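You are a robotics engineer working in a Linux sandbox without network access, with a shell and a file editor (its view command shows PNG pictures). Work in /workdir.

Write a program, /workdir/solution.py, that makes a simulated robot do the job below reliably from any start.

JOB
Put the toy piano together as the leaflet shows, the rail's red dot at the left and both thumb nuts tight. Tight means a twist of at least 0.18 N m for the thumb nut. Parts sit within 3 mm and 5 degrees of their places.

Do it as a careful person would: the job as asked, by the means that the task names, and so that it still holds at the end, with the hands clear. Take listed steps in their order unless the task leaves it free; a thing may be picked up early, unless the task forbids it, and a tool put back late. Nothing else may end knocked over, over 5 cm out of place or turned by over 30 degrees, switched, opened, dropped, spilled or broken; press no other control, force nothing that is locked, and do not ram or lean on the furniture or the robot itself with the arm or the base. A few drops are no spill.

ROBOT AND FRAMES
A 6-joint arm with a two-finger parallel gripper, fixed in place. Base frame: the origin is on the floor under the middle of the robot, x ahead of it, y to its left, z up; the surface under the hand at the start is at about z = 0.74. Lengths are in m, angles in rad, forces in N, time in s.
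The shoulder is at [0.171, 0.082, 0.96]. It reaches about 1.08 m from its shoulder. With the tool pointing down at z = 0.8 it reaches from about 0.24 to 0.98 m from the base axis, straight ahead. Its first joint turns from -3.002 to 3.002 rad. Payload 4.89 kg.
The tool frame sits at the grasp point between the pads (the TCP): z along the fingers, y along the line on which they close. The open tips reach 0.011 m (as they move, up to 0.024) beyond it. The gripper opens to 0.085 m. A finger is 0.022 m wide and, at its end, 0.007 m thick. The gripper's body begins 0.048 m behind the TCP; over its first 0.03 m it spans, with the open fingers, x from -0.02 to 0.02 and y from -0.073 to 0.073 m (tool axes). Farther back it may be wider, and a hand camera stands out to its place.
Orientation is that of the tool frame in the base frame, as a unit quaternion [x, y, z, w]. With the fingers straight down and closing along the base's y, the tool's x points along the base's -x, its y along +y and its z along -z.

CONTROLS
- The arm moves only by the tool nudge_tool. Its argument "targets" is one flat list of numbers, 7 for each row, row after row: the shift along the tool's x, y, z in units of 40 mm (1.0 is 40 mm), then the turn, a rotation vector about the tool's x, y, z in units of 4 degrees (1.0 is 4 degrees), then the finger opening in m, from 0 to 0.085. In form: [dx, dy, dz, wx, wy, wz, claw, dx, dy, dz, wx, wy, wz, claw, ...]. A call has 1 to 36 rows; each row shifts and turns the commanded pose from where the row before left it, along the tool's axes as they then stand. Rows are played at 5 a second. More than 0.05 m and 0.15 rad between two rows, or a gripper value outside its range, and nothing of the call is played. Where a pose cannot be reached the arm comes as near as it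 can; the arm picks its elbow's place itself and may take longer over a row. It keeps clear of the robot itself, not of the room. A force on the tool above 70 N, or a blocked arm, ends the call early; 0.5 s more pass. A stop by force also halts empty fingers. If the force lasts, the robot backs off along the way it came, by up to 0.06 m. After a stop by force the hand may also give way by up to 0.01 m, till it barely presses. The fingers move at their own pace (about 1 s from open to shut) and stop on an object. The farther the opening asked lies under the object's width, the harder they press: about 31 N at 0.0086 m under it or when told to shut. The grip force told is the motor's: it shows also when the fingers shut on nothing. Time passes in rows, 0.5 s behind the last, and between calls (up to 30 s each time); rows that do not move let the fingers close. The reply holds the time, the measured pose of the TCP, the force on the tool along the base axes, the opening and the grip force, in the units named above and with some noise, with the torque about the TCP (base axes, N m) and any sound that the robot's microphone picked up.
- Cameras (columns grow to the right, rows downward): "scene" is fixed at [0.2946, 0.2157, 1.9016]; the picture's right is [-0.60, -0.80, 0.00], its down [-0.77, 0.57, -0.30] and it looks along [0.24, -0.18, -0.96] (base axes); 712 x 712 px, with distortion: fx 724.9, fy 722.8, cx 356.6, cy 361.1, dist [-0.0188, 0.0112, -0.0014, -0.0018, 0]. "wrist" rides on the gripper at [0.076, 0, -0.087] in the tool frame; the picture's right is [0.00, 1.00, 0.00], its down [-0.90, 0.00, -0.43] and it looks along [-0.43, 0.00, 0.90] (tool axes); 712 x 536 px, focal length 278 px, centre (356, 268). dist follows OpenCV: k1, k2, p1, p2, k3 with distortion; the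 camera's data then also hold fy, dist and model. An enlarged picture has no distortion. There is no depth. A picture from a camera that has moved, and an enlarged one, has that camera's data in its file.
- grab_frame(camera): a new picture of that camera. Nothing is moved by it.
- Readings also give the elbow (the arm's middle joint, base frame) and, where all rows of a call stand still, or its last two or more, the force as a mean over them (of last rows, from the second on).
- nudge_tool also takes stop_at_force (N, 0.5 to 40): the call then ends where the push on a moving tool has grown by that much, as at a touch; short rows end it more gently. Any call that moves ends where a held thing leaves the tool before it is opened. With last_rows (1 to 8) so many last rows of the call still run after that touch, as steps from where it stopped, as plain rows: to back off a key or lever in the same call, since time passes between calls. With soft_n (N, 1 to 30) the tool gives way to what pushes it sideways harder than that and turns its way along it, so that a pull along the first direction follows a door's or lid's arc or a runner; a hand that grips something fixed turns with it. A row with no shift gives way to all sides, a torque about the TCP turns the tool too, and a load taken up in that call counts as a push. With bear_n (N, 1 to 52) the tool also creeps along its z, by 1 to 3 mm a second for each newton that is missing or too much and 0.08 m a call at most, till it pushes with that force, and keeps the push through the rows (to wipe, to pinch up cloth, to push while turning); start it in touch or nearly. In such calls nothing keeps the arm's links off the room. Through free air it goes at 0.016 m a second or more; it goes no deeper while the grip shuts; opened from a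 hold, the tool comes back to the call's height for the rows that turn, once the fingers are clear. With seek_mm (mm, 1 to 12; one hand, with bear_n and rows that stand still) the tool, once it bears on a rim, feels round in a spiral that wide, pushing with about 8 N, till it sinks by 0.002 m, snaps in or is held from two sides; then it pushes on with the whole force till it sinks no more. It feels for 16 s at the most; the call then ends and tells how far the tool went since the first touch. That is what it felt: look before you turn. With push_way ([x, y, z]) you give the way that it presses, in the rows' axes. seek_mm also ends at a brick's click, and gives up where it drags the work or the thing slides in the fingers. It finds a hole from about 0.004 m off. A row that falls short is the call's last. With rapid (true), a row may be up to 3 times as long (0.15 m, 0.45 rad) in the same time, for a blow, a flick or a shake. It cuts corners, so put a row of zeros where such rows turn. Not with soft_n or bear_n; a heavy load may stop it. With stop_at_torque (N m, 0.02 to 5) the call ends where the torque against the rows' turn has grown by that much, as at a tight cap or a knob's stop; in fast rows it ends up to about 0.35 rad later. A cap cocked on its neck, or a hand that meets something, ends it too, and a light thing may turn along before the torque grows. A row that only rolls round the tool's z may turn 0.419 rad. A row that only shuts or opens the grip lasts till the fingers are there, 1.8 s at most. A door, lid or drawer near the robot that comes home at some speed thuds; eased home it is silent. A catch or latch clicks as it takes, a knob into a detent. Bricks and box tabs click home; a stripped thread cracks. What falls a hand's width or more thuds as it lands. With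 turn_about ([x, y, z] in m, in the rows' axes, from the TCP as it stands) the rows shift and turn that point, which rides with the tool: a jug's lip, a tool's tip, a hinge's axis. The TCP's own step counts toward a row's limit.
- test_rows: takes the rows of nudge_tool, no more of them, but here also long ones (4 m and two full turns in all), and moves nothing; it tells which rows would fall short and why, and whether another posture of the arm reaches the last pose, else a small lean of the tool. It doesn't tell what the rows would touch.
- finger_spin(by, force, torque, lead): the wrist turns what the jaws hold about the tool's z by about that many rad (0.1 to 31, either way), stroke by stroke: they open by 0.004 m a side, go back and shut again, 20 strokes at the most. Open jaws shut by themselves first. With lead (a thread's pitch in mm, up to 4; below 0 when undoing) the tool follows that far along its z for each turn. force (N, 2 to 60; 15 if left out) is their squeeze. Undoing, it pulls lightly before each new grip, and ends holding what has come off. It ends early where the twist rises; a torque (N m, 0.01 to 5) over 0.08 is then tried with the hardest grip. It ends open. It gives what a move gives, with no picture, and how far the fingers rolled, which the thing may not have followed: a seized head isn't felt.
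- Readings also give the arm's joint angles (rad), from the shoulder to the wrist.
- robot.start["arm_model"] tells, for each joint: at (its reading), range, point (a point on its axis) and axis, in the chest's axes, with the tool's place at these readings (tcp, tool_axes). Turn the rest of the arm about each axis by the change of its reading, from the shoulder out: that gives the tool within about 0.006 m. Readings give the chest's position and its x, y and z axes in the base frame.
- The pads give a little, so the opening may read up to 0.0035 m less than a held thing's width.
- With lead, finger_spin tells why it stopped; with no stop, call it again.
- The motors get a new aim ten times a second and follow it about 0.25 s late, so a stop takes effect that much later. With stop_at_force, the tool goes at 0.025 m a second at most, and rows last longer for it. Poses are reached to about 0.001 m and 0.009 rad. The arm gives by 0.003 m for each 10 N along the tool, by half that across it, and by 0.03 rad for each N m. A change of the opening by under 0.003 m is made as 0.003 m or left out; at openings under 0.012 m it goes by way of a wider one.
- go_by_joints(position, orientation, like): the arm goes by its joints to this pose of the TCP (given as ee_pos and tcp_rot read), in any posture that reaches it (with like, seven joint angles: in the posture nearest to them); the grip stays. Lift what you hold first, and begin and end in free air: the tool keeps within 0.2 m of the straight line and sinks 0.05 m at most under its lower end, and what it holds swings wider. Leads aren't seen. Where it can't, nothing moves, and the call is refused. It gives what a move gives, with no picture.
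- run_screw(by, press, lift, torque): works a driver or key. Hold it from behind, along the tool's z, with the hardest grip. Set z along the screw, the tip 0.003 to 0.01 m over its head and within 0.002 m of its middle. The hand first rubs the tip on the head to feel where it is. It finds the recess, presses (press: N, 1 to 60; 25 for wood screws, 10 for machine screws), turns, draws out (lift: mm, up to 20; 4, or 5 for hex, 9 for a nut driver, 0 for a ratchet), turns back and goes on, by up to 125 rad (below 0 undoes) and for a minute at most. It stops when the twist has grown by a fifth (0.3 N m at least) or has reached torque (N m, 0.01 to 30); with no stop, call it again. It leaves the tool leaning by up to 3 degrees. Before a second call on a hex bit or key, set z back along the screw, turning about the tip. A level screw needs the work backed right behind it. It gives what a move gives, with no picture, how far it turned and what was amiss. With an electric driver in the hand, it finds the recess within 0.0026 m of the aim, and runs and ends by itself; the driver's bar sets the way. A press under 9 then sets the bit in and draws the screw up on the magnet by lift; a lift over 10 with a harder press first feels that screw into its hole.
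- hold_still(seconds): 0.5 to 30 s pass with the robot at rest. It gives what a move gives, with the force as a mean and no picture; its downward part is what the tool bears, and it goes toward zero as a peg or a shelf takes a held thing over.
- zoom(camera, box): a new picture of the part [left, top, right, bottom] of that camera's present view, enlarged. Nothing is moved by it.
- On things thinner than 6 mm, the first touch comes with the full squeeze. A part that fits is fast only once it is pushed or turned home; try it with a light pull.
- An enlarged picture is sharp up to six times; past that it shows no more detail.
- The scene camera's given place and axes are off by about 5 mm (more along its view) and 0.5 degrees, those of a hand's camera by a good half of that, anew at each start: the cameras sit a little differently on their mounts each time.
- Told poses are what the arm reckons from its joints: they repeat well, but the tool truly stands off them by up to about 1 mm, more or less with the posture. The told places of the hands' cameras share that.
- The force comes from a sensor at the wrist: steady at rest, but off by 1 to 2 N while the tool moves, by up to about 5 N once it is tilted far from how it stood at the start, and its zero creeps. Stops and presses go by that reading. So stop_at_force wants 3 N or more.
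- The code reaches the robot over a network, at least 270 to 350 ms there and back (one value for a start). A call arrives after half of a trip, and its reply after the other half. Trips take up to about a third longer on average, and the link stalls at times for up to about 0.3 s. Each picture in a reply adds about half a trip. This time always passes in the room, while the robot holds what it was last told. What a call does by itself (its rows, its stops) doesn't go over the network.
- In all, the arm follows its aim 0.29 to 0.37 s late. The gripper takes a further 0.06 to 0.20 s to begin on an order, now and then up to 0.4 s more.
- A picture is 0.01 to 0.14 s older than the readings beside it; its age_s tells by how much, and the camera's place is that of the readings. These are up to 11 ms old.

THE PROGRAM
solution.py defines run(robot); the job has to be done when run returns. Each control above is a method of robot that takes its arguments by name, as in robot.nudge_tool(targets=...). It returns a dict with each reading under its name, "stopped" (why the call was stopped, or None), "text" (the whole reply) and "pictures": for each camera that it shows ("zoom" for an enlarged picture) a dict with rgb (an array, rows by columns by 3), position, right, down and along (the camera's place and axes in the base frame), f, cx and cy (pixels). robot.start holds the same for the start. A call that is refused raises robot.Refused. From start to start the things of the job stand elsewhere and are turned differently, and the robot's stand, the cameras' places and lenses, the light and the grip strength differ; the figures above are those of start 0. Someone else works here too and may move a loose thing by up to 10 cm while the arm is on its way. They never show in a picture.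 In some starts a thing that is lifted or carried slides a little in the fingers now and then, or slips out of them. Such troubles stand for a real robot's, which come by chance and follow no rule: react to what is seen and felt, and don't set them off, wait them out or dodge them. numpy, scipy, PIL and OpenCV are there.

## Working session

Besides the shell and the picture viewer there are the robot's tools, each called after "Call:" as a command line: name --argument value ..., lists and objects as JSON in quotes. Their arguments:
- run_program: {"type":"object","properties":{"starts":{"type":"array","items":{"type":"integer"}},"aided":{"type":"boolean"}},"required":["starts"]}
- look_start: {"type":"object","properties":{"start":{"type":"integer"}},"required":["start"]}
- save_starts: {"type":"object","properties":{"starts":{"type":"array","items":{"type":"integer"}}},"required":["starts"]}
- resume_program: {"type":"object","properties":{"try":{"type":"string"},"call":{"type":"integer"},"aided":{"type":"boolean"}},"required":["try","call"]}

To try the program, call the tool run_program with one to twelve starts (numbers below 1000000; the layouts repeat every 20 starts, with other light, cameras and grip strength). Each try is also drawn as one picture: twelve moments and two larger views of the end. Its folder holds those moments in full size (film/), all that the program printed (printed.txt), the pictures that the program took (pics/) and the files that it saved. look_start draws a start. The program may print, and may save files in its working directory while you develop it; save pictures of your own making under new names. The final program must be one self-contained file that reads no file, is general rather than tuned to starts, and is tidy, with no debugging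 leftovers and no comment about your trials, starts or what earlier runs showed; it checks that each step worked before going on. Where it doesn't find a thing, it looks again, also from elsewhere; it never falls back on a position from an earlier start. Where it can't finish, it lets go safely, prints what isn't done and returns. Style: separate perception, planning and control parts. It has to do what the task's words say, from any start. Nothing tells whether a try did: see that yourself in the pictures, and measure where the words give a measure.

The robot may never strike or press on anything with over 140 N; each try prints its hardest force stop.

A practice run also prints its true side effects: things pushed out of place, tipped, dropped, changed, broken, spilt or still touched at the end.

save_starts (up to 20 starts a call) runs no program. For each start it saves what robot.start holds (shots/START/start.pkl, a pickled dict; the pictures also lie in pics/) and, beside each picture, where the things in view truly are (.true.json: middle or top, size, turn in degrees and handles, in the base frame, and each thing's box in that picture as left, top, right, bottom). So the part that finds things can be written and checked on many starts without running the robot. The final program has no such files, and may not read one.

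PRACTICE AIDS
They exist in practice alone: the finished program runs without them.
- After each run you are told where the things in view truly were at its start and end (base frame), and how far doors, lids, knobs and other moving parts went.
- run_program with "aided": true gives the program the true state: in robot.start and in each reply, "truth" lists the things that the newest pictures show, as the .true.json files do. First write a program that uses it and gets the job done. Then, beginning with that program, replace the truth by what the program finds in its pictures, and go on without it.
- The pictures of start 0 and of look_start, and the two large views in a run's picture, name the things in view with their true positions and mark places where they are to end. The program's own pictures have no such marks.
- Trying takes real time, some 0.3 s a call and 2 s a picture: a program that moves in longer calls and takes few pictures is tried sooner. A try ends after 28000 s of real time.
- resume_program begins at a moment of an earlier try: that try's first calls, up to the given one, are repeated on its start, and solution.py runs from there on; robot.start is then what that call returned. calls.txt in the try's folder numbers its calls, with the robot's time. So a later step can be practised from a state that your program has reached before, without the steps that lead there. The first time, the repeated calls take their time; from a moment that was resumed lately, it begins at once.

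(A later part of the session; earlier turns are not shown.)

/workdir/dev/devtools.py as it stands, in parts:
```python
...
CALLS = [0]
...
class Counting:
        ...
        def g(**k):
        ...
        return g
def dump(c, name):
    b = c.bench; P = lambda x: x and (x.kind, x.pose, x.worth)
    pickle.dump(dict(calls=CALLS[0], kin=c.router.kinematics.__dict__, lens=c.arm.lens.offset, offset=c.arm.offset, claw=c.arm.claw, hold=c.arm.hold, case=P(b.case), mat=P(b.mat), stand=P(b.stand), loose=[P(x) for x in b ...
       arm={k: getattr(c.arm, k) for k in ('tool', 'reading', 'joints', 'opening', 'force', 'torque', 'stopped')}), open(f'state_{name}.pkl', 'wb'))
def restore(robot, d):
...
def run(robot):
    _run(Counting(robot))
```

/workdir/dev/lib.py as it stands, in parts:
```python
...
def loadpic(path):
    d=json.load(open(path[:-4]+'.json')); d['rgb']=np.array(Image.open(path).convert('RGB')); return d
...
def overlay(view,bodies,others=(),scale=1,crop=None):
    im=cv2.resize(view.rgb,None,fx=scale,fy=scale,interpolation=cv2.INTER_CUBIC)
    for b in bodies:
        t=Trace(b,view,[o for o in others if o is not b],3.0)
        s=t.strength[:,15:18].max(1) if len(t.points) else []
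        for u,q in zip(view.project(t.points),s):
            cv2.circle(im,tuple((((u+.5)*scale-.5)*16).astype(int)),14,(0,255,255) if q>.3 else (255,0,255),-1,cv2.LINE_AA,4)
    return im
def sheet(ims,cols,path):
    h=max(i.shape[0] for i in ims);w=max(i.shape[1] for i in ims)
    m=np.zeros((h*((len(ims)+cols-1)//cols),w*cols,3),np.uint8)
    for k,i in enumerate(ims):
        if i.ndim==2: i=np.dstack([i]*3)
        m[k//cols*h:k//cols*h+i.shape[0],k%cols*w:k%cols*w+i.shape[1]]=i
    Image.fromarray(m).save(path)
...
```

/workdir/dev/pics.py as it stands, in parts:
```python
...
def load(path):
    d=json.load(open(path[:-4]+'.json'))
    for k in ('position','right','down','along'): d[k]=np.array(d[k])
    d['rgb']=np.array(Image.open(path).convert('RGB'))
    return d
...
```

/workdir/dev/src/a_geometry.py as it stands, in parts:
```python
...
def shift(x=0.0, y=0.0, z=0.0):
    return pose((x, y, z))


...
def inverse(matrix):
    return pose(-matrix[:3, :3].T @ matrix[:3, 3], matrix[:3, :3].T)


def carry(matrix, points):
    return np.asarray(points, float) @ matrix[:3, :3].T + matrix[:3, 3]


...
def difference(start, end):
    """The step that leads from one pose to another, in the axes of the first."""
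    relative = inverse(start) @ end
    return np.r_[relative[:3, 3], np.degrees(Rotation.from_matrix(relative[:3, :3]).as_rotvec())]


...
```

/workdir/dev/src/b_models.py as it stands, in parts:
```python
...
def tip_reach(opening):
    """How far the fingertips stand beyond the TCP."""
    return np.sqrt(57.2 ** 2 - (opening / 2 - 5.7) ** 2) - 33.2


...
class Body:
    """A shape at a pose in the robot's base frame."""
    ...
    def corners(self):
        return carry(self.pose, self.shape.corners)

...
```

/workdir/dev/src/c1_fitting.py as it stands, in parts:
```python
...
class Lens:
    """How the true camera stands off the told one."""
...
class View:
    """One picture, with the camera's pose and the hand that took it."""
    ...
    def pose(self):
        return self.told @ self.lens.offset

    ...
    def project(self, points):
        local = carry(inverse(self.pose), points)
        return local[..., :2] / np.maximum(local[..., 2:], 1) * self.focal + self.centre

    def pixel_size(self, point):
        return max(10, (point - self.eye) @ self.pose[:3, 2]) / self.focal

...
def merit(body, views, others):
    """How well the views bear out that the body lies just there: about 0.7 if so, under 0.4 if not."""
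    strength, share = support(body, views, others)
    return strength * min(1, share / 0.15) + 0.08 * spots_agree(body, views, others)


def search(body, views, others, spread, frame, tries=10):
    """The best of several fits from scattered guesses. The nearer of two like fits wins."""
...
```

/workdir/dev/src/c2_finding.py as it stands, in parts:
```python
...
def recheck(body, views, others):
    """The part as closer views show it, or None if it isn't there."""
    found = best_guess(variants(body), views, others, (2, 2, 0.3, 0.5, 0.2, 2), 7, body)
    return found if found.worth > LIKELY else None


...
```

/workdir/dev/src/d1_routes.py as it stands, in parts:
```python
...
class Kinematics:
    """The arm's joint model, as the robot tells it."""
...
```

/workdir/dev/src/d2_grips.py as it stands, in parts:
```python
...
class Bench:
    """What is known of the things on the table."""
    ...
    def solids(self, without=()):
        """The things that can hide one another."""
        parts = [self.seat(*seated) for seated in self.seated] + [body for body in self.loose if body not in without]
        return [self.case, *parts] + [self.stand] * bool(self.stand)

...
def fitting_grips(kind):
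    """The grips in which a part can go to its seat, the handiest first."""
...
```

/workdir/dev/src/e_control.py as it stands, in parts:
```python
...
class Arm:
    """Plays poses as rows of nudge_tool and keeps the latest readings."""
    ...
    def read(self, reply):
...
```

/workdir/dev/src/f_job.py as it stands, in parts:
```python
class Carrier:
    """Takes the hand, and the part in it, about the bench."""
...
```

```bash
cd /workdir; for d in runs/019_*; do echo "#### $d"; cat $d/printed.txt | tail -8; cat $d/notes.txt | grep -v "STOP stopped in row" | cut -c1-200; done
```

```text
#### runs/019_start102
Setback with the rail: the fingers met something
Setback with the thumb nut: the thumb nut isn't where it was
Setback with the thumb nut: the thumb nut isn't where it was
Setback with the thumb nut: the thumb nut isn't where it was
Setback with the thumb nut: there is no thumb nut that can be taken
Setback with the thumb nut: the thumb nut isn't where it was
Setback with the thumb nut: the thumb nut isn't where it was
12 case 0.72 [-1.3 -3.9 4.2 -0.3 0.2 -0.3]
36 found 1 of 1 rail 0.94 [280.0 46.0 9.0] [-0.0 0.0 1.0]
36 found 8 of 8
36 found 5 of 5
36 found 2 of 2 thumb 0.65 [-468.0 109.0 2.0] [0.0 0.5 0.9]
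36 found 1 of 1 music 0.84 [-240.0 50.0 40.0] [-0.0 0.0 1.0]
42 found 1 of 1 thumb 0.54 [-470.0 110.0 0.0] [0.2 0.0 1.0]
42 == rail
44 seen rail 0.98 [-0.5 -0.7 -0.0 -0.1 -0.1 -0.0] [0.0 -0.0 1.0] 18.00
47 SETBACK the fingers met something
54 found 1 of 1 rail 0.96 [343.0 15.0 8.0] [0.0 0.0 1.0]
56 seen rail 0.97 [-0.6 -0.2 0.2 0.0 -0.0 0.0] [0.0 -0.0 1.0] 18.00
59 take [-0.5 -0.0 -0.7 -0.0 -0.3 0.0] 0.20 [-0.2 0.2 0.8]
62   held 0.91 [0.34 -0.09 0.04 -0.09 -0.08 -0.21] [0.10 0.10 0.50]
64   down True [1.1 0.3 1.5 0.3 -0.2 -0.2] [-0.10 0.00 0.40]
67   lies rail 0.91 [1.6 0.4 1.0 0.0 -0.4 -0.2]
69 seen rail 0.99 [-0.05 -0.33 0.26 0.00 0.18 0.03] None 18.00
72 take [0.07 0.00 0.07 -0.00 -0.32 -0.00] 0.20 [0.4 0.8 1.2]
75   held 0.87 [0.7 -0.0 0.2 0.2 -0.2 -0.1] [0.1 1.1 3.2]
75   case 0.67 [-0.4 -0.9 0.5 -0.0 0.0 -0.1]
86   aim False 10 [-0.7 -0.3 28.2 -0.7 -0.5 28.8]
87   low True [0.3 0.2 17.7 0.3 0.2 18.2] [0.4 1.2 -0.1] [-0.25 0.12 0.00]
90   check 0.88 [0.8 -0.4 0.6 0.6 -0.3 -0.2]
90 == left thumb nut
92 seen thumb nut 0.84 [-0.1 0.7 -0.0 -0.0 0.0 -0.2] None 18.00
96 take [-0.01 0.00 -0.44 0.00 0.06 -0.00] 0.10 [0.3 -0.1 0.7]
99   held 0.74 [-0.5 -0.3 0.7 -0.1 -0.4 -0.0] [-0.30 0.30 0.50]
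99   case 0.19 [1.2 0.2 -0.0 0.0 0.0 -0.1]
108   aim True 8 [-0.1 0.3 15.1]
109   low False [-0.0 -0.6 5.3] [0.1 0.5 0.9] [-0.05 -0.02 0.01]
112   strokes True 5.30 [0.1 0.5 -5.1 0.2 -0.3 40.0] 26.00 [-1.9 2.6 0.9] [3.0 9.0 3.0]
116   strokes True 4.63 [0.3 0.7 -3.9 -0.1 0.2 40.0] 25.50 [0.1 -0.3 -2.3] [-5.0 -4.0 1.0]
119   strokes True 3.97 [0.2 0.6 -3.5 0.1 0.1 39.9] 25.30 [1.8 2.5 0.4] [-7.0 0.0 3.0]
122   strokes True 3.30 [0.4 0.6 -3.5 -0.2 -0.0 40.2] 25.50 [0.00 0.20 0.50] [-3.0 -1.0 4.0]
126   strokes True 2.63 [0.0 0.7 -2.1 0.3 -0.4 39.9] 26.00 [-0.30 0.40 0.50] [-8.0 -2.0 3.0]
131   strokes True 1.97 [0.2 0.3 -1.2 -0.1 -0.4 39.6] 26.00 [-0.6 0.3 0.5] [-3.0 -7.0 4.0]
134   strokes True 1.30 [0.1 0.4 -0.9 -0.1 0.2 40.0] 25.30 [-0.10 -0.10 0.30] [-3.0 -1.0 -2.0]
137   strokes True 0.63 [0.2 0.6 -0.1 -0.1 0.0 39.9] 25.50 [-0.6 -0.3 0.4] [-8.0 -17.0 3.0]
141   strokes True -0.03 [-0.2 0.2 0.3 0.3 -0.1 40.0] 25.50 [-1.5 -0.4 0.0] [-2.0 -12.0 3.0]
144   strokes True -0.70 [0.1 0.2 0.3 -0.2 0.1 40.0] 26.00 [-0.50 0.10 0.50] [3.0 -7.0 3.0]
149   strokes False -1.37 [0.1 0.6 -0.2 -0.0 -0.5 32.7] 31.70 [-0.3 0.1 0.7] [-3.0 -4.0 -1.0]
152    STOP the twist at the wrist rose to the torque asked for
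152   tighten True [0.5 0.1 -0.2 -0.3 0.2 10.0] the twist at the wrist rose to the torque asked for
154   check 0.80 [0.4 -0.2 -0.3 0.6 0.2 -6.0]
154 == right thumb nut
156 seen None None 18.00
156 SETBACK the thumb nut isn't where it was
163 found 1 of 1 thumb 0.56 [-470.0 110.0 -0.0] [-0.2 -0.1 1.0]
165 seen None None 18.00
165 SETBACK the thumb nut isn't where it was
172 found 1 of 1 thumb 0.56 [-469.0 109.0 1.0] [0.0 -0.5 0.9]
174 seen None [-0.0 0.0 1.0] 18.00
174 SETBACK the thumb nut isn't where it was
181 found 1 of 1 thumb 0.54 [-470.0 110.0 0.0] [-0.2 -0.1 1.0]
191 case 0.72 [-1.1 -3.6 4.4 -0.3 0.2 -0.2]
215 found 1 of 1 thumb 0.65 [-468.0 109.0 3.0] [-0.0 0.5 0.9]
221 found 0 of 1
221 SETBACK there is no thumb nut that can be taken
232 case 0.71 [-1.2 -3.6 4.2 -0.3 0.2 -0.3]
256 found 1 of 1 thumb 0.66 [-468.0 110.0 2.0] [-0.1 0.5 0.9]
262 found 1 of 1 thumb 0.54 [-470.0 112.0 0.0] [-0.2 -0.1 1.0]
264 seen None None 18.00
264 SETBACK the thumb nut isn't where it was
271 found 1 of 1 thumb 0.53 [-468.0 110.0 1.0] [0.1 0.5 0.9]
273 seen None [0.0 0.0 1.0] 18.00
273 SETBACK the thumb nut isn't where it was
#### runs/019_start109
Setback with the rail: the fingers met something
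12 case 0.77 [-0.0 -2.8 1.8 -0.0 0.0 0.2]
36 found 1 of 1 rail 0.89 [280.0 48.0 8.0] [-0.0 0.0 1.0]
36 found 8 of 8 twin- 0.79 [-165.0 -67.0 9.0] [-0.0 -0.0 1.0] plain 0.78 [271.0 -62.0 9.0] [-0.0 0.0 1.0] left- 0.73 [-323.0 -68.0 9.0] [0.0 0.0 1.0] twin- 0.71 [-275.0 -55.0 10.0] [-0.0 0.0 1.0]
36 found 5 of 5
36 found 2 of 2 thumb 0.70 [-259.0 98.0 8.0] [0.0 -0.0 1.0]
36 found 1 of 1 music 0.76 [-239.0 48.0 38.0] [-0.0 -0.0 1.0]
66 == rail
68 seen rail 0.99 [-0.8 -0.3 0.3 -0.0 -0.1 0.0] [-0.0 0.0 1.0] 18.00
71 SETBACK the fingers met something
78 found 1 of 1 rail 0.91 [301.0 82.0 8.0] [0.0 -0.0 1.0]
80 seen rail 0.99 [-0.9 -0.3 0.3 -0.0 -0.1 0.0] [-0.0 0.0 1.0] 18.00
83 take [0.11 -0.00 0.06 -0.00 -0.17 0.00] 0.00 [-0.4 0.1 1.3]
86   held 0.91 [0.13 -0.07 0.01 -0.08 -0.04 0.04] [-0.20 -0.10 0.40]
88   down True [0.1 -0.1 1.6 0.1 -0.1 0.1] [0.0 0.0 0.7]
91   lies rail 0.94 [0.3 0.1 0.9 -0.0 -0.3 -0.1]
93 seen rail 1.01 [0.0 0.9 0.1 -0.0 0.1 0.0] None 18.00
97 take [-0.11 0.00 -0.28 0.00 -0.18 0.00] 0.00 [0.0 1.0 -0.4]
100   held 0.94 [0.46 -0.05 0.11 0.23 0.02 -0.14] [-0.4 0.8 2.2]
100   case 0.68 [-0.8 0.3 0.8 -0.0 0.0 -0.1]
111   aim False 10 [-0.0 -1.8 27.8 -0.0 -0.7 29.4]
112   low True [0.2 -0.2 19.7 0.2 -0.1 18.3] [-0.2 2.0 -1.6] [-0.22 0.00 -0.09]
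119   aim True 6 [-0.0 -0.4 28.7 -0.0 -0.2 28.7]
120   low True [-0.1 -0.6 19.2 -0.1 -0.4 17.7] [0.1 1.6 -1.1] [-0.20 0.05 -0.13]
123   check 0.92 [0.8 -0.2 0.2 -0.1 -0.2 0.4]
123 == left thumb nut
125 seen thumb nut 0.85 [0.05 0.05 0.01 -0.00 -0.01 0.31] None 18.00
128 take [-0.1 0.0 -0.6 -0.0 -0.1 0.0] 0.30 [-0.1 -0.2 0.9]
131   held 0.76 [0.2 -0.2 -0.8 -0.2 -0.6 -0.2] [0.00 0.00 -0.20]
131   case 0.21 [0.31 0.01 -0.02 0.00 -0.00 0.04]
132   aim True 0 [-0.3 0.2 15.2]
133   low False [-0.1 0.5 10.6] [0.1 -0.6 0.4] [0.04 -0.02 0.02]
140   aim True 6 [0.0 0.4 14.5]
141   low False [-0.2 0.4 10.7] [-0.1 -0.1 1.2] [-0.01 -0.04 0.02]
143   held 0.74 [0.2 -0.0 -0.3 0.1 1.2 -0.1] [0.1 0.0 -0.8]
143   case 0.22 [0.37 0.03 -0.03 0.00 -0.00 0.04]
151   aim True 8 [-0.1 0.0 15.0]
152   low False [0.3 -0.6 9.9] [0.10 0.10 -0.50] [-0.02 0.01 0.01]
154   aim True 1 [0.2 -0.2 15.1]
155   low False [0.3 -0.3 5.0] [0.1 -0.6 0.7] [0.05 -0.03 0.00]
158   strokes True 4.95 [-0.6 -0.6 -5.0 0.1 -0.3 40.5] 25.50 [-0.9 -2.7 0.0] [-9.0 10.0 3.0]
161   strokes True 4.29 [0.0 -0.2 -4.0 0.1 -0.2 40.2] 25.50 [-1.9 -3.1 0.0] [1.0 -4.0 4.0]
164   strokes True 3.62 [-0.1 -0.1 -3.7 0.4 -0.1 39.9] 25.80 [-1.0 -0.5 0.0] [3.0 -2.0 5.0]
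167   strokes True 2.95 [0.1 -0.1 -3.6 -0.1 -0.1 39.9] 25.50 [-0.6 -0.5 0.4] [3.0 0.0 4.0]
170   strokes True 2.29 [0.1 0.0 -1.3 0.0 -0.1 39.9] 25.50 [-0.8 -0.7 0.2] [8.0 -4.0 4.0]
173   strokes True 1.62 [0.2 0.0 -1.6 -0.2 0.0 40.4] 25.20 [-0.10 -0.50 -0.20] [7.0 4.0 4.0]
176   strokes True 0.95 [0.1 -0.1 -1.1 -0.0 0.1 39.7] 25.50 [-1.2 -0.3 -0.2] [0.0 -3.0 4.0]
179   strokes True 0.29 [0.6 0.3 0.2 0.3 -0.2 39.7] 25.80 [-0.40 -0.10 0.20] [2.0 0.0 4.0]
182   strokes True -0.38 [-0.2 -0.7 -0.3 -0.3 -0.2 40.2] 25.50 [-1.4 -0.6 -0.1] [4.0 -1.0 5.0]
185   strokes False -1.05 [-0.0 -0.2 -0.3 0.0 0.2 29.9] 25.20 [0.3 -0.7 0.1] [11.0 -1.0 -24.0]
188    STOP the twist at the wrist rose to the torque asked for
188   tighten True [-0.2 -0.1 -0.5 -0.1 0.1 6.1] the twist at the wrist rose to the torque asked for
190   check 0.81 [0.2 -0.5 -1.1 1.3 0.1 -7.2]
190 == right thumb nut
192 seen thumb nut 0.84 [-0.2 0.0 -0.0 0.0 -0.0 0.5] None 18.00
195 take [-0.27 0.00 0.21 0.00 -0.03 -0.00] 0.00 [0.2 0.0 0.8]
198   held 0.75 [0.05 -0.03 0.02 -0.03 -0.06 -0.00] [0.40 0.10 0.00]
198   case 0.25 [-0.13 -0.48 0.00 0.00 0.00 -0.27]
209   aim False 10 [-0.2 -0.4 14.5]
210   low False [0.2 -0.4 5.7] [-0.30 -0.50 0.50] [0.12 -0.01 0.01]
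213   strokes True 5.72 [0.3 0.3 -5.6 -0.0 -0.0 20.2] 25.80 [-0.10 -0.40 0.00] [10.0 -2.0 3.0]
216   strokes True 5.05 [0.3 0.4 -4.9 -0.2 0.0 19.9] 25.50 [0.00 0.10 0.00] [3.0 2.0 3.0]
219   strokes True 4.39 [0.8 0.3 -4.1 0.1 0.2 20.2] 25.80 [1.0 3.4 -0.2] [3.0 -3.0 4.0]
223   strokes True 3.72 [0.1 0.3 -3.8 -0.1 -0.1 19.6] 25.20 [-0.40 -0.50 -0.40] [5.0 -4.0 2.0]
226   strokes True 3.05 [0.1 0.3 -3.3 -0.0 0.1 20.2] 25.80 [-0.40 0.10 0.00] [1.0 -7.0 2.0]
229   strokes True 2.39 [-0.0 0.2 -2.1 0.1 0.0 20.0] 25.20 [0.10 0.20 0.20] [2.0 -1.0 3.0]
232   strokes True 1.72 [-0.1 0.1 -1.5 -0.1 -0.1 20.3] 25.80 [-0.3 -0.7 0.0] [5.0 0.0 2.0]
235   strokes True 1.05 [0.2 0.3 -1.6 -0.0 0.1 19.9] 25.80 [0.10 -0.50 0.00] [5.0 1.0 4.0]
238   strokes True 0.39 [0.0 0.1 0.3 0.1 -0.1 20.0] 25.20 [-0.2 -0.3 0.7] [2.0 0.0 1.0]
241   strokes False -0.28 [0.2 0.1 -0.1 -0.1 0.1 6.4] 25.20 [-0.1 -0.7 -0.3] [13.0 -2.0 -14.0]
244    STOP the twist at the wrist rose to the torque asked for
244   tighten True [-0.0 -0.1 -0.4 0.0 0.1 -21.4] the twist at the wrist rose to the torque asked for
246   check 0.82 [0.1 -0.1 -0.9 0.9 -0.5 -6.2]
246 == music rest
248 seen music rest 0.78 [-1.5 0.4 0.0 0.0 0.0 -0.2] None 18.00
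251 take [0.0 -0.0 -0.7 -0.0 -0.1 0.0] 0.10 [0.10 -0.40 0.00]
254   held 0.76 [1.1 -0.0 -0.4 -0.3 0.6 0.1] [0.00 -0.40 0.40]
254   case 0.73 [-0.9 0.2 0.2 0.0 0.0 -0.2]
255   aim True 0 [0.3 -0.2 14.4 0.3 -0.2 14.5]
256   low True [0.6 0.1 2.5 0.6 0.1 3.0] [-2.3 -1.5 1.3] [-0.04 0.08 0.02]
259   check 0.82 [0.1 -0.2 -0.7 -0.1 0.8 0.0]
#### runs/019_start135
Setback with the thumb nut: the thumb nut doesn't go in
Setback with the thumb nut: the part slipped out of the fingers
Setback with the music rest: the music rest doesn't go in
Setback with the music rest: there is no music rest that can be taken
Setback with the music rest: there is no music rest that can be taken
Setback with the music rest: there is no music rest that can be taken
Setback with the music rest: there is no music rest that can be taken
Setback with the music rest: there is no music rest that can be taken
12 case 0.71 [-2.4 2.2 -0.9 -0.3 0.0 -0.1]
36 found 1 of 1 rail 0.85 [357.0 107.0 8.0] [-0.0 -0.0 1.0]
36 found 8 of 8
36 found 5 of 5 sharp 0.65 [427.0 -151.0 -3.0] [1.0 0.0 0.0]
36 found 2 of 2 thumb 0.58 [-475.0 55.0 4.0] [0.0 1.0 0.0]
36 found 1 of 1 music 0.84 [-240.0 49.0 39.0] [-0.0 0.0 1.0]
42 found 1 of 1 sharp 0.75 [427.0 -151.0 -4.0] [1.0 0.0 -0.0]
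48 found 1 of 1 thumb 0.62 [-475.0 53.0 3.0] [0.0 -1.0 0.0]
48 == rail
50 seen rail 0.93 [0.4 0.9 0.3 0.0 -0.3 0.0] [-0.0 -0.0 1.0] 18.00
55 take [0.07 -0.00 0.16 -0.00 -0.36 0.00] 0.30 [0.40 0.30 0.00]
58   held 0.87 [-0.7 -0.0 1.4 -0.1 -0.2 -0.1] [0.40 -0.10 -0.50]
60   down True [-0.6 -0.6 1.3 -0.0 -0.2 0.1] [0.40 -0.30 0.00]
63   lies rail 0.93 [-0.2 -0.5 0.6 0.0 -0.1 0.1]
65 seen rail 0.94 [1.7 -0.5 -0.1 -0.0 -0.2 0.1] None 18.00
68 take [0.6 -0.0 0.6 0.0 0.1 0.0] 0.30 [1.1 0.5 -0.8]
72   held 0.87 [0.7 0.0 0.2 -0.2 -0.2 0.1] [-1.4 -2.2 6.7]
72   case 0.72 [1.2 -0.4 0.4 -0.0 0.0 -0.1]
83   aim False 10 [-0.4 -1.6 30.5 -0.4 -0.5 29.1]
84   low True [0.2 0.3 17.4 0.2 0.1 18.0] [-0.6 -0.5 0.2] [0.01 0.06 0.28]
87   check 0.86 [0.1 -0.1 1.6 0.0 -0.5 0.5]
87 == left thumb nut
89 seen thumb nut 0.83 [-0.32 -0.28 -0.00 0.01 0.00 0.36] None 18.00
93 take [0.5 -0.0 -0.3 0.0 -0.1 0.0] 0.30 [0.5 -0.6 0.2]
96   held 0.65 [0.00 0.01 -0.01 0.01 -0.06 -0.00] [0.40 -0.30 -0.40]
96   case 0.20 [-1.5 -0.1 -0.0 0.0 0.0 0.1]
107   aim False 10 [-0.1 -0.8 13.9]
108   low False [-0.2 -0.5 12.1] [0.50 -0.40 0.30] [0.07 0.02 0.00]
110   aim True 1 [-0.4 -0.1 14.9]
111   low False [0.7 0.3 12.1] [0.40 -0.40 -0.30] [0.03 -0.01 -0.01]
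113   held 0.62 [-0.01 0.01 -0.01 0.00 -0.03 -0.00] [0.2 0.0 -0.6]
113   case 0.20 [-1.7 -0.1 -0.0 0.0 -0.0 0.1]
115   aim True 2 [-0.0 0.3 15.6]
116   low False [-0.1 0.4 11.9] [0.4 -0.6 0.0] [0.03 0.03 0.00]
121   aim True 4 [-0.1 0.3 15.3]
122   low False [-0.2 0.5 11.8] [0.40 -0.20 -0.10] [-0.01 0.01 0.00]
124   held 0.62 [-0.05 0.01 -0.01 0.01 0.01 -0.00] [0.3 -0.3 -0.9]
124   case 0.22 [-1.6 -0.1 -0.0 -0.0 0.0 0.1]
125   aim True 1 [-0.2 -0.3 15.6]
126   low False [-0.1 -0.2 11.7] [0.10 -0.20 0.20] [0.00 -0.03 0.00]
131   aim True 4 [0.1 0.2 14.6]
132   low False [0.3 0.7 11.9] [0.40 -0.20 0.00] [0.03 0.03 0.01]
134   held 0.62 [-0.05 0.01 -0.01 0.00 0.03 -0.00] [0.2 0.0 -1.3]
134   case 0.21 [-1.6 -0.1 -0.0 -0.0 0.0 0.1]
141   aim True 7 [0.4 -0.1 15.0]
142   low False [0.3 -0.3 12.1] [0.7 -0.1 0.4] [-0.02 0.03 0.01]
148   aim True 5 [0.1 0.2 15.0]
149   low False [-0.1 0.1 11.6] [0.50 -0.50 -0.30] [0.04 0.04 0.00]
151   held 0.64 [-0.03 0.01 -0.01 0.00 0.02 -0.00] [0.5 -0.1 -1.1]
151   case 0.20 [-1.4 -0.1 -0.0 -0.0 -0.0 0.1]
153   aim True 2 [0.2 0.3 15.2]
154   low False [0.2 -0.1 11.7] [0.20 -0.20 -0.40] [0.04 0.01 0.00]
155 SETBACK the thumb nut doesn't go in
160   down True [0.06 -0.20 0.04 0.14 -0.23 -0.47] [0.40 0.10 -0.30]
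163   lies thumb nut 0.83 [-0.1 -0.6 -0.0 0.0 -0.0 0.7]
171 seen thumb nut 0.83 [-0.1 0.3 0.0 0.0 -0.0 0.7] None 18.00
174 take [-0.31 0.00 0.15 0.00 -0.20 -0.00] 0.00 [0.40 -0.40 -0.30]
177   held 0.67 [-0.19 0.02 -0.06 0.02 -0.03 -0.00] [0.2 -0.2 -1.0]
177   case 0.21 [-1.5 -0.1 -0.0 0.0 -0.0 0.1]
179   aim True 1 [-0.0 -0.2 15.6]
180   low False [-0.2 -0.6 12.1] [0.6 -0.5 -0.4] [0.03 0.04 0.01]
184   aim True 3 [0.4 -0.2 15.1]
185   low False [0.4 -0.1 11.6] [0.7 -0.5 0.0] [0.07 0.07 0.00]
187   held 0.63 [-0.07 0.01 -0.02 0.01 -0.03 -0.00] [0.2 -0.1 -0.8]
187   case 0.20 [-1.4 -0.1 -0.0 -0.0 0.0 0.1]
187   aim True 0 [-0.1 -0.2 15.9]
188   low False [-0.4 -0.2 11.8] [0.50 -0.40 -0.30] [0.04 -0.01 -0.01]
189   aim True 0 [-0.2 -0.1 15.7]
190   low False [-0.4 -0.1 11.8] [0.20 -0.30 -0.20] [0.04 -0.01 0.00]
192   held 0.64 [-0.03 0.01 -0.01 0.01 -0.04 -0.00] [0.3 -0.2 -1.5]
192   case 0.20 [-1.5 -0.1 -0.0 0.0 0.0 0.1]
193   aim True 1 [-0.3 0.2 15.3]
194   low False [0.1 0.2 11.5] [0.8 -0.5 -0.2] [0.02 0.06 -0.01]
199   aim True 4 [-0.3 0.2 14.7]
200   low False [-0.1 0.0 11.4] [0.40 -0.40 0.00] [0.03 0.02 -0.01]
202   held 0.63 [-0.03 0.01 -0.01 0.01 -0.03 -0.00] [0.6 -0.5 -1.5]
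202   case 0.20 [-1.5 -0.1 -0.0 -0.0 0.0 0.1]
203   aim True 1 [-0.4 0.2 15.1]
204   low False [-0.3 0.4 11.8] [0.5 -0.7 -0.2] [0.09 0.07 0.01]
207   aim True 2 [0.2 -0.1 14.7]
208   low False [0.0 0.1 11.4] [0.40 -0.20 0.00] [0.02 0.03 0.00]
210   held 0.63 [-0.04 0.01 -0.02 0.01 -0.03 -0.00] [0.9 -0.1 -0.9]
210   case 0.21 [-1.3 -0.1 -0.0 0.0 -0.0 0.1]
219   aim True 9 [-0.0 0.4 15.1]
220   low False [0.3 0.3 11.1] [0.5 -0.8 0.3] [0.11 0.02 0.00]
221 SETBACK the thumb nut doesn't go in
226   down True [-0.3 -0.3 -0.5 -0.2 0.0 0.0] [0.40 -0.40 -0.20]
229   lies thumb nut 0.82 [-0.3 -0.9 -0.0 -0.0 -0.0 0.4]
237 seen thumb nut 0.85 [0.04 0.26 0.01 -0.00 -0.01 0.30] None 18.00
240 take [0.13 -0.00 0.14 -0.00 -0.10 -0.00] 0.00 [0.40 -0.30 0.10]
243   held 0.67 [-0.00 0.02 -0.01 0.01 -0.05 -0.00] [0.5 0.2 -1.1]
243   case 0.20 [-1.6 -0.1 -0.0 0.0 0.0 0.1]
244   aim True 0 [-0.2 0.2 15.0]
245   low False [0.1 0.5 11.7] [0.50 -0.40 -0.20] [0.07 0.04 0.00]
247   aim True 1 [-0.0 0.1 15.1]
248   low False [-0.3 0.3 12.1] [0.7 0.2 -0.3] [-0.03 0.06 0.01]
250   held 0.61 [-0.05 0.01 -0.02 0.01 -0.04 -0.00] [0.7 -0.3 -0.9]
250   case 0.20 [-1.6 -0.1 -0.0 -0.0 0.0 0.1]
250   aim True 0 [0.3 -0.3 15.2]
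251   low False [0.3 -0.6 11.5] [0.6 -0.6 -0.2] [0.05 0.03 0.00]
252   aim True 0 [-0.2 0.1 15.8]
253   low False [0.2 0.5 11.4] [0.50 -0.50 0.10] [0.05 0.03 0.00]
255   held 0.63 [-0.02 0.01 -0.01 0.00 -0.02 -0.00] [0.5 0.2 -1.1]
255   case 0.20 [-1.4 -0.1 -0.0 0.0 -0.0 0.1]
256   aim True 1 [-0.2 0.0 14.8]
257   low False [0.1 -0.5 11.1] [0.40 -0.50 0.40] [0.02 0.01 0.02]
261   aim True 3 [-0.2 -0.3 15.3]
262   low False [-0.4 0.1 11.0] [0.50 -0.10 -0.10] [0.02 0.04 0.00]
264   held 0.63 [-0.03 0.01 -0.01 0.01 -0.02 -0.00] [0.5 -0.2 -1.2]
264   case 0.20 [-1.4 -0.1 -0.0 -0.0 -0.0 0.1]
267   aim True 3 [0.0 -0.2 14.5]
268   low False [0.0 0.1 11.4] [0.10 -0.10 0.00] [0.03 0.02 0.00]
270   aim True 1 [-0.3 -0.3 14.9]
271   low False [-0.2 -0.7 11.5] [0.6 -0.9 -0.2] [0.11 0.03 0.01]
273   held 0.64 [-0.03 0.01 -0.02 0.00 -0.02 -0.00] [0.1 0.0 -1.2]
273   case 0.20 [-1.6 -0.1 -0.0 -0.0 0.0 0.1]
275   aim True 2 [0.2 -0.2 15.5]
276   low False [0.1 -0.4 11.5] [0.6 -0.6 -0.1] [0.05 0.04 0.02]
277 SETBACK the thumb nut doesn't go in
282   down True [-0.48 0.10 -0.43 0.01 -0.05 0.04] [0.40 -0.40 0.00]
285   lies thumb nut 0.83 [-0.7 0.1 -0.0 -0.0 -0.0 0.0]
301 case 0.71 [-2.6 2.0 -0.5 -0.3 0.1 -0.2]
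325 found 1 of 1 sharp 0.76 [428.0 -153.0 -3.0] [1.0 -0.0 -0.0]
325 found 1 of 1 thumb 0.61 [-474.0 56.0 4.0] [0.0 -1.0 0.0]
331 found 1 of 1 sharp 0.77 [428.0 -154.0 -3.0] [1.0 0.0 -0.0]
337 found 1 of 1 thumb 0.64 [-473.0 55.0 4.0] [-0.0 1.0 0.0]
339 seen thumb nut 0.82 [-0.09 -0.43 -0.02 -0.01 -0.01 0.05] None 18.00
342 take [-0.03 -0.00 -0.48 0.00 -0.16 -0.00] 0.00 [0.7 -0.1 -0.2]
345   held 0.63 [0.19 0.01 0.06 0.01 -0.04 0.00] [0.3 -0.3 -0.8]
345   case 0.20 [1.2 0.1 -0.0 0.0 -0.0 -0.0]
351   aim True 5 [-0.2 -0.4 15.2]
352   low False [-0.2 -0.5 7.4] [0.30 -0.40 0.20] [0.04 0.05 0.02]
355   strokes True 7.44 [-0.1 -0.3 -6.8 -0.2 -0.2 40.2] 25.20 [-2.5 1.5 0.4] [9.0 0.0 2.0]
358   strokes True 6.77 [-0.0 -0.2 -6.7 -0.2 0.2 40.2] 25.50 [-2.2 1.5 0.4] [8.0 4.0 2.0]
361   strokes True 6.11 [-0.4 -0.4 -6.4 0.1 -0.2 39.7] 26.10 [0.00 0.50 -0.10] [-3.0 2.0 2.0]
364   strokes True 5.44 [-0.1 -0.3 -5.3 -0.1 0.1 39.7] 25.50 [0.0 -0.2 -0.7] [-1.0 1.0 3.0]
367   strokes True 4.77 [-0.0 0.1 -4.9 -0.0 -0.0 40.0] 26.10 [0.2 -0.6 -0.3] [6.0 3.0 3.0]
371   strokes True 4.11 [-0.1 -0.2 -3.4 -0.1 0.1 40.1] 26.10 [1.8 2.3 -0.4] [3.0 4.0 4.0]
376   strokes True 3.44 [-0.0 -0.2 -3.1 0.1 -0.1 40.2] 25.20 [0.40 -0.20 -0.40] [1.0 5.0 4.0]
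380   strokes True 2.77 [-0.6 -1.0 -2.6 -0.2 -0.1 40.0] 25.20 [-1.6 -1.2 -0.6] [3.0 -3.0 4.0]
383   strokes True 2.11 [-0.1 -0.3 -1.1 -0.1 0.1 40.1] 25.50 [0.30 -0.30 -0.30] [-2.0 12.0 4.0]
386   strokes True 1.44 [-0.0 -0.1 -1.2 0.2 0.1 39.9] 25.50 [0.6 -0.3 0.0] [6.0 -3.0 4.0]
389   strokes False 0.77 [-0.3 0.1 -1.2 -0.2 -0.1 4.3] 25.20 [0.20 -0.30 -0.40] [4.0 3.0 -25.0]
392    STOP the twist at the wrist rose to the torque asked for
392   tighten True [-0.4 -0.0 -0.4 -0.1 0.0 12.4] the twist at the wrist rose to the torque asked for
394   check 0.78 [-0.3 -0.3 0.6 1.1 -0.3 -11.4]
394 == right thumb nut
396 seen thumb nut 0.80 [-0.0 0.0 -0.0 -0.0 -0.5 0.0] [0.0 -0.0 1.0] 8.00
399 take [-0.22 -0.00 -0.11 0.00 -0.12 0.00] 0.00 [1.2 0.8 -0.8]
402   held 0.80 [-0.27 0.01 -0.07 -0.00 -0.00 -0.00] [-0.1 -1.5 0.7]
404   down True [-0.5 -0.1 -0.7 -0.0 0.3 0.1] [-0.2 -1.6 1.4]
407   lies thumb nut 0.81 [-0.7 0.7 -0.0 0.0 0.0 -0.0]
409 seen thumb nut 0.84 [-0.2 -2.0 -0.0 -0.0 -0.0 -0.2] None 18.00
412 take [0.25 0.00 0.19 0.00 0.20 0.00] 0.00 [0.30 -0.40 -0.20]
414 SETBACK the part slipped out of the fingers
421 found 1 of 1 thumb 0.76 [-116.0 -161.0 -2.0] [0.0 0.0 1.0]
423 seen thumb nut 0.88 [0.3 0.3 0.0 0.0 -0.0 0.6] None 18.00
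426 take [0.2 -0.0 -0.6 0.0 0.4 -0.0] 0.00 [0.6 0.2 -0.1]
429   held 0.70 [0.09 0.01 -0.00 0.00 -0.07 -0.00] [0.8 0.3 -0.8]
429   case 0.22 [-0.7 -0.3 0.0 0.0 0.0 -0.3]
431   aim True 1 [-0.0 -0.3 14.8]
432   low False [0.1 0.3 5.3] [0.50 0.20 -0.10] [-0.01 0.06 0.00]
435   strokes True 5.32 [-0.1 -0.5 -5.8 -0.4 -0.1 19.8] 25.50 [0.10 -0.30 -0.30] [-1.0 10.0 2.0]
440   strokes True 4.65 [-0.3 -0.6 -4.5 -0.4 -0.2 20.2] 26.10 [-0.4 -0.7 -0.3] [0.0 12.0 1.0]
444   strokes True 3.99 [-0.3 -0.6 -3.6 -0.1 0.1 20.1] 25.50 [0.20 -0.40 -0.30] [-2.0 8.0 3.0]
447   strokes True 3.32 [-0.8 -0.5 -3.7 0.2 0.0 20.1] 25.20 [-1.4 -3.1 -0.6] [-6.0 0.0 3.0]
452   strokes True 2.65 [-0.6 -0.6 -2.1 -0.4 0.5 19.9] 26.10 [-1.3 -2.9 -0.6] [-6.0 7.0 4.0]
455   strokes True 1.99 [0.2 -0.3 -1.7 -0.2 -0.1 19.7] 26.10 [0.20 0.40 -0.40] [-7.0 6.0 3.0]
460   strokes True 1.32 [-0.8 -0.8 -1.6 -0.4 -0.1 19.8] 25.50 [-0.30 -0.20 -0.30] [-13.0 19.0 3.0]
463   strokes True 0.65 [-0.1 -0.4 -0.6 -0.0 -0.2 20.1] 25.20 [0.1 0.4 -0.7] [-11.0 7.0 4.0]
466   strokes True -0.01 [-0.2 -0.5 0.2 -0.1 -0.1 19.8] 26.10 [-0.9 -1.7 -0.2] [-1.0 6.0 3.0]
469   strokes False -0.68 [0.5 -0.2 -0.1 -0.2 0.0 -8.2] 25.20 [0.50 0.00 -0.10] [2.0 11.0 0.0]
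472    STOP the twist at the wrist rose to the torque asked for
472   tighten True [-0.7 -0.5 -0.2 -0.0 -0.2 9.2] the twist at the wrist rose to the torque asked for
474   check 0.79 [0.1 -0.1 -0.0 0.8 -0.6 -5.7]
474 == music rest
476 seen music rest 0.85 [0.6 -0.0 -0.1 0.0 -0.0 -0.1] None 18.00
479 take [-0.2 -0.0 -0.8 -0.0 -0.1 0.0] 0.00 [0.30 0.30 0.10]
482   held 0.73 [0.5 0.2 -0.0 -0.0 3.7 -0.5] [0.7 0.5 -0.8]
482   case 0.62 [-0.17 -0.34 -0.26 0.00 0.00 -0.15]
484   aim True 1 [-0.4 0.2 15.3 -0.4 0.0 14.5]
485   low False [0.4 -0.1 7.6 0.4 -0.1 7.9] [0.00 0.10 0.20] [-0.03 0.04 0.11]
492   aim True 6 [0.4 0.2 14.5 0.4 -0.0 14.9]
493   low False [0.5 -0.1 7.5 0.5 -0.1 7.7] [0.40 0.30 0.10] [-0.03 0.00 0.08]
495   held 0.79 [0.6 0.2 -0.6 -0.8 1.5 -0.2] [0.4 0.1 -0.9]
495   case 0.66 [-2.0 -0.1 -0.0 0.0 0.0 0.2]
497   aim True 2 [-0.3 0.1 15.0 -0.3 -0.1 15.2]
498   low False [-0.3 -0.2 8.2 -0.3 0.2 8.2] [-0.3 1.3 0.1] [-0.02 0.12 0.07]
505   aim True 6 [-0.2 0.0 15.4 -0.2 -0.1 14.8]
506   low False [-0.5 -0.4 8.2 -0.5 0.0 7.9] [0.2 1.0 0.3] [-0.02 0.10 0.05]
508   held 0.75 [-0.09 0.00 -0.01 -0.04 -0.16 0.07] [-0.3 0.7 -0.7]
508   case 0.70 [-0.14 0.12 -0.05 0.00 0.00 0.03]
518   aim False 10 [-0.7 -0.3 15.2 -0.7 0.0 14.7]
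519   low False [0.4 -0.2 7.4 0.4 0.1 8.0] [-0.5 1.0 -0.3] [0.11 0.06 0.11]
522   aim True 2 [0.0 0.3 15.4 0.0 0.1 15.1]
523   low False [-0.6 -0.1 8.1 -0.6 0.4 8.2] [-1.1 1.9 0.4] [0.04 0.21 0.09]
525   held 0.74 [0.02 -0.00 -0.00 -0.04 -0.01 0.06] [-1.6 1.9 -1.6]
525   case 0.67 [0.17 0.08 0.14 0.00 0.00 0.00]
527   aim True 2 [-0.0 -0.2 14.8 -0.0 0.1 14.6]
528   low False [1.1 -0.6 7.9 1.1 0.1 8.5] [-0.4 0.7 0.2] [0.05 0.07 0.10]
530   aim True 1 [0.2 0.4 14.8 0.2 -0.1 15.0]
531   low False [-0.1 -0.4 8.7 -0.1 -0.0 8.3] [-1.6 2.2 0.8] [0.12 0.18 0.10]
533   held 0.74 [0.04 -0.00 -0.00 -0.04 0.04 0.05] [-1.0 2.1 -1.5]
533   case 0.68 [-0.03 0.19 0.10 0.00 0.00 -0.00]
533   aim True 0 [-0.1 0.1 15.8 -0.1 0.0 15.0]
534   low False [1.2 -0.3 8.5 1.2 0.4 8.5] [0.0 1.7 0.0] [0.02 0.15 0.09]
535 SETBACK the music rest doesn't go in
540   down True [0.6 -0.3 6.6 0.0 -0.4 0.0] [0.20 0.10 0.10]
543   lies music rest 0.69 [-0.8 0.5 0.0 -0.0 -0.0 -0.3]
549 found 0 of 1
559 case 0.72 [-2.4 2.1 -0.6 -0.3 0.0 -0.0]
583 found 1 of 1 sharp 0.63 [429.0 -153.0 -3.0] [1.0 0.0 0.0]
583 found 0 of 1
589 found 1 of 1 sharp 0.77 [429.0 -152.0 -3.0] [1.0 0.0 -0.0]
589 found 0 of 1
589 SETBACK there is no music rest that can be taken
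600 case 0.71 [-2.6 2.4 -0.8 -0.2 0.1 -0.1]
624 found 1 of 1 sharp 0.64 [429.0 -153.0 -3.0] [1.0 0.0 0.0]
624 found 0 of 1
630 found 1 of 1 sharp 0.73 [429.0 -153.0 -4.0] [1.0 0.0 0.0]
630 found 0 of 1
630 SETBACK there is no music rest that can be taken
641 case 0.70 [-2.6 2.2 -0.7 -0.3 -0.0 0.1]
665 found 3 of 3 twin- 0.77 [-163.0 -66.0 10.0] [0.0 0.0 1.0]
665 found 1 of 1 sharp 0.73 [429.0 -152.0 -2.0] [1.0 0.0 -0.0]
665 found 0 of 1
671 found 0 of 1
677 found 1 of 1 sharp 0.77 [429.0 -152.0 -3.0] [1.0 0.0 -0.0]
677 found 0 of 1
677 SETBACK there is no music rest that can be taken
688 case 0.71 [-2.6 2.1 -0.5 -0.3 0.1 -0.1]
712 found 1 of 1 sharp 0.70 [429.0 -153.0 -3.0] [1.0 0.0 -0.0]
712 found 0 of 1
718 found 1 of 1 sharp 0.75 [429.0 -153.0 -3.0] [1.0 0.0 -0.0]
718 found 0 of 1
718 SETBACK there is no music rest that can be taken
729 case 0.71 [-2.2 2.1 -0.3 -0.3 -0.1 0.0]
753 found 1 of 1 plain 0.81 [273.0 -65.0 9.0] [-0.0 0.0 1.0]
753 found 2 of 2 sharp 0.66 [429.0 -151.0 -2.0] [1.0 -0.0 0.0]
753 found 0 of 1
759 found 1 of 1 sharp 0.76 [429.0 -151.0 -3.0] [1.0 0.0 0.0]
759 found 0 of 1
759 SETBACK there is no music rest that can be taken
```

```bash
cd /workdir; grep -n "zoom" runs/019_start102/calls.txt | sed -n '18,26p;36,42p' | cut -c1-110; ls runs/019_start102/pics | grep png | sed -n '17,24p;38,46p' | tr '\n' ' '; ls runs/019_start135/pics | grep png | wc -l;  grep -c zoom runs/019_start135/calls.txt; ls runs/019_start135/*.pkl
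```

```text
38:38 99.5 s zoom
40:40 103.2 s zoom
42:42 108.9 s zoom
44:44 131.7 s zoom
50:50 143.7 s zoom
52:52 147.3 s zoom
54:54 152.1 s zoom
56:56 162.5 s zoom
62:62 174.5 s zoom
161:161 456.3 s zoom
163:163 461.2 s zoom
165:165 471.6 s zoom
168:168 476.6 s zoom
170:170 480.8 s zoom
172:172 485.6 s zoom
174:174 499.0 s zoom
038_zoom.png 040_zoom.png 043_zoom.png 045_zoom.png 048_zoom.png 050_zoom.png 053_zoom.png 056_zoom.png 190_zoom.png 192_zoom.png 194_zoom.png 197_zoom.png 200_zoom.png 202_zoom.png 204_zoom.png 207_zoom.png 210_zoom.png 211
208
runs/019_start135/state_1.pkl
runs/019_start135/state_2.pkl
runs/019_start135/state_3.pkl
runs/019_start135/state_survey.pkl
```

```bash
cd /workdir; cat >> dev/lib.py <<'EOF'
def picpath(run,call):
    d=glob.glob(f'/workdir/runs/{run}*')[0] if not run.startswith('/') else run
    calls=[int(l.split()[0]) for l in open(d+'/calls.txt') if l.split()[0].isdigit() and ('zoom' in l or 'grab' in l)]
    fs=sorted(glob.glob(d+'/pics/*.png'),key=lambda f:int(os.path.basename(f).split('_')[0])); fs=[f for f in fs if not os.path.basename(f).startswith('000')]
    return fs[len(fs)-len(calls)+calls.index(call)]
def state(run,name):
    d=glob.glob(f'/workdir/runs/{run}*')[0]
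    s=pickle.load(open(f'{d}/state_{name}.pkl','rb')) if isinstance(name,str) else pickle.load(open(f'{d}/shot_{name}.pkl','rb'))
    def B(t):
        if t is None: return None
        b=Body(t[0],t[1]); b.worth=t[2]; return b
    b=Bench(); b.case=B(s['case']); b.mat=B(s['mat']); b.stand=B(s['stand']); b.loose=[B(x) for x in s['loose']]; b.seated=s['seated']
    b.lens=Lens(); b.lens.offset=s['lens']; b.load=B(s['load']); b.width=s['width']; b.opening=s['width'] or s['arm']['opening']
    b.kin=Kinematics.__new__(Kinematics); b.kin.__dict__.update(s['kin']); b.arm=s['arm']; return b
def shot(run,call):
    b=state(run,call); return b,View(loadpic(picpath(run,call)),b.opening,b.lens)
EOF
cat >> dev/devtools.py <<'EOF'
_CARRIER = []
_ci = Carrier.__init__
def _carrier_init(self, robot): _ci(self, robot); _CARRIER.append(self)
Carrier.__init__ = _carrier_init
_ph = Arm.photograph
def _photograph(self, *a):
    v = _ph(self, *a)
    if _CARRIER and _CARRIER[0].bench.case: dump(_CARRIER[0], CALLS[0], 'shot')
    return v
Arm.photograph = _photograph
EOF
sed -i "s/^def dump(c, name):/def dump(c, name, prefix='state'):/; s/open(f'state_{name}.pkl', 'wb')/open(f'{prefix}_{name}.pkl', 'wb')/" dev/devtools.py
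cat > /tmp/t14.py <<'EOF'
exec(open('/workdir/dev/lib.py').read())
R='019_start102'; b=state(R,'survey'); nut=min([x for x in b.loose if x.kind=='thumb nut'],key=lambda x:x.worth)
ims=[]
for c in (38,40,42,156):
    v=View(loadpic(picpath(R,c)),85 if c<100 else 43,b.lens); u=v.project(nut.middle); r=45/v.pixel_size(nut.middle)
    im=overlay(v,[b.mat]); M=np.array([[175/r,0,175-175/r*u[0]],[0,175/r,175-175/r*u[1]]]); ims.append(cv2.warpAffine(im,M,(350,350),flags=cv2.INTER_CUBIC))
R='019_start135'; b=state(R,'3')
for c in (476,482,495,508): ims.append(cv2.resize(loadpic(picpath(R,c))['rgb'][:,88:624],(350,350)))
sheet(ims,4,'/tmp/a.png')
EOF
python3 /tmp/t14.py
```

```text
(no output)
```

View /tmp/a.png

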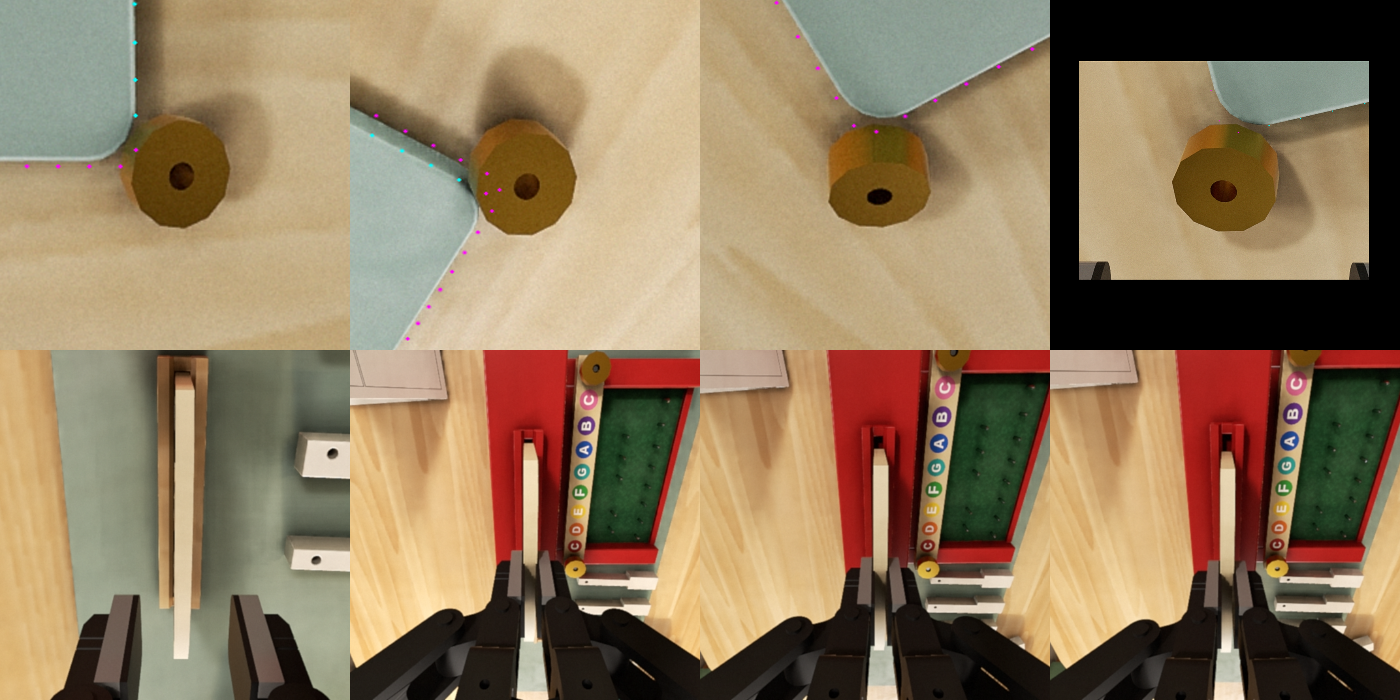

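```bash
cd /workdir; cat > /tmp/t14.py <<'EOF'
exec(open('/workdir/dev/lib.py').read())
R='019_start102'; b=state(R,'survey'); nut=min([x for x in b.loose if x.kind=='thumb nut'],key=lambda x:x.worth)
vs=[View(loadpic(picpath(R,c)),85 if c<100 else 43,b.lens) for c in (38,40,42,156)]
ims=[]
t=time.time(); f=search(nut,vs[:3],[b.case],(3,3,3,20,20,10),pose(nut.middle),20); print(f.worth,carry(inverse(b.case.pose),f.middle),f.pose[2,:3],f.corners[:,2].min()-b.case.pose[2,3],time.time()-t, recheck(f,vs[3:],[b.case]).worth)
for v in vs:
    u=v.project(nut.middle); r=25/v.pixel_size(nut.middle)
    im=overlay(v,[f]); M=np.array([[175/r,0,175-175/r*u[0]],[0,175/r,175-175/r*u[1]]]); ims.append(cv2.warpAffine(im,M,(350,350),flags=cv2.INTER_CUBIC))
for R,st,cs in (('019_start135','3',(482,495,508)),('019_start109','3',(254,))):
  b=state(R,st)
  for c in cs:
    v=View(loadpic(picpath(R,c)),6,b.lens); g=max(fitting_grips('music rest')[:2],key=lambda g:(v.tool@inverse(g.tool))[:3,1]@b.case.pose[:3,1])
    h=Body('music rest',v.tool@inverse(g.tool)); pads=v.tool@shift(z=tip_reach(6)-3)
    f=search(h,[v],b.solids()[:1],(2.5,.5,1.5,1.5,3,1),pads); print(c,merit(h,[v],[]),f.worth,difference(pads,f.pose@inverse(h.pose)@pads),v.focal)
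    u=v.project(carry(v.tool,(52,0,40))); r=40
    im=overlay(v,[h],scale=4); M=np.array([[175/r/4,0,175-175/r*u[0]],[0,175/r/4,175-175/r*u[1]]]); ims.append(cv2.warpAffine(im,M,(350,350),flags=cv2.INTER_CUBIC))
sheet(ims,4,'/tmp/a.png')
EOF
python3 /tmp/t14.py
```

```text
0.7843010968545259 [-469.25  109.12    0.41] [ 0.26 -0.19  0.95] -9.607603738965736 1.2004468441009521 0.8373236559524306
482 0.4775215195014737 0.7537028131421112 [ 1.71  0.22 -0.02 -0.32  6.36 -0.48] 383.6
495 0.494733127876206 0.7991594474954536 [ 0.82  0.19  0.07 -0.17  3.11 -0.46] 389.6
508 0.503534926140333 0.8095862640743793 [ 0.85  0.24  0.03 -0.5   3.21 -0.38] 388.8
254 0.5316188396928224 0.7877092906999631 [ 1.92 -0.09  0.06 -0.03  3.63  0.13] 384.0
```

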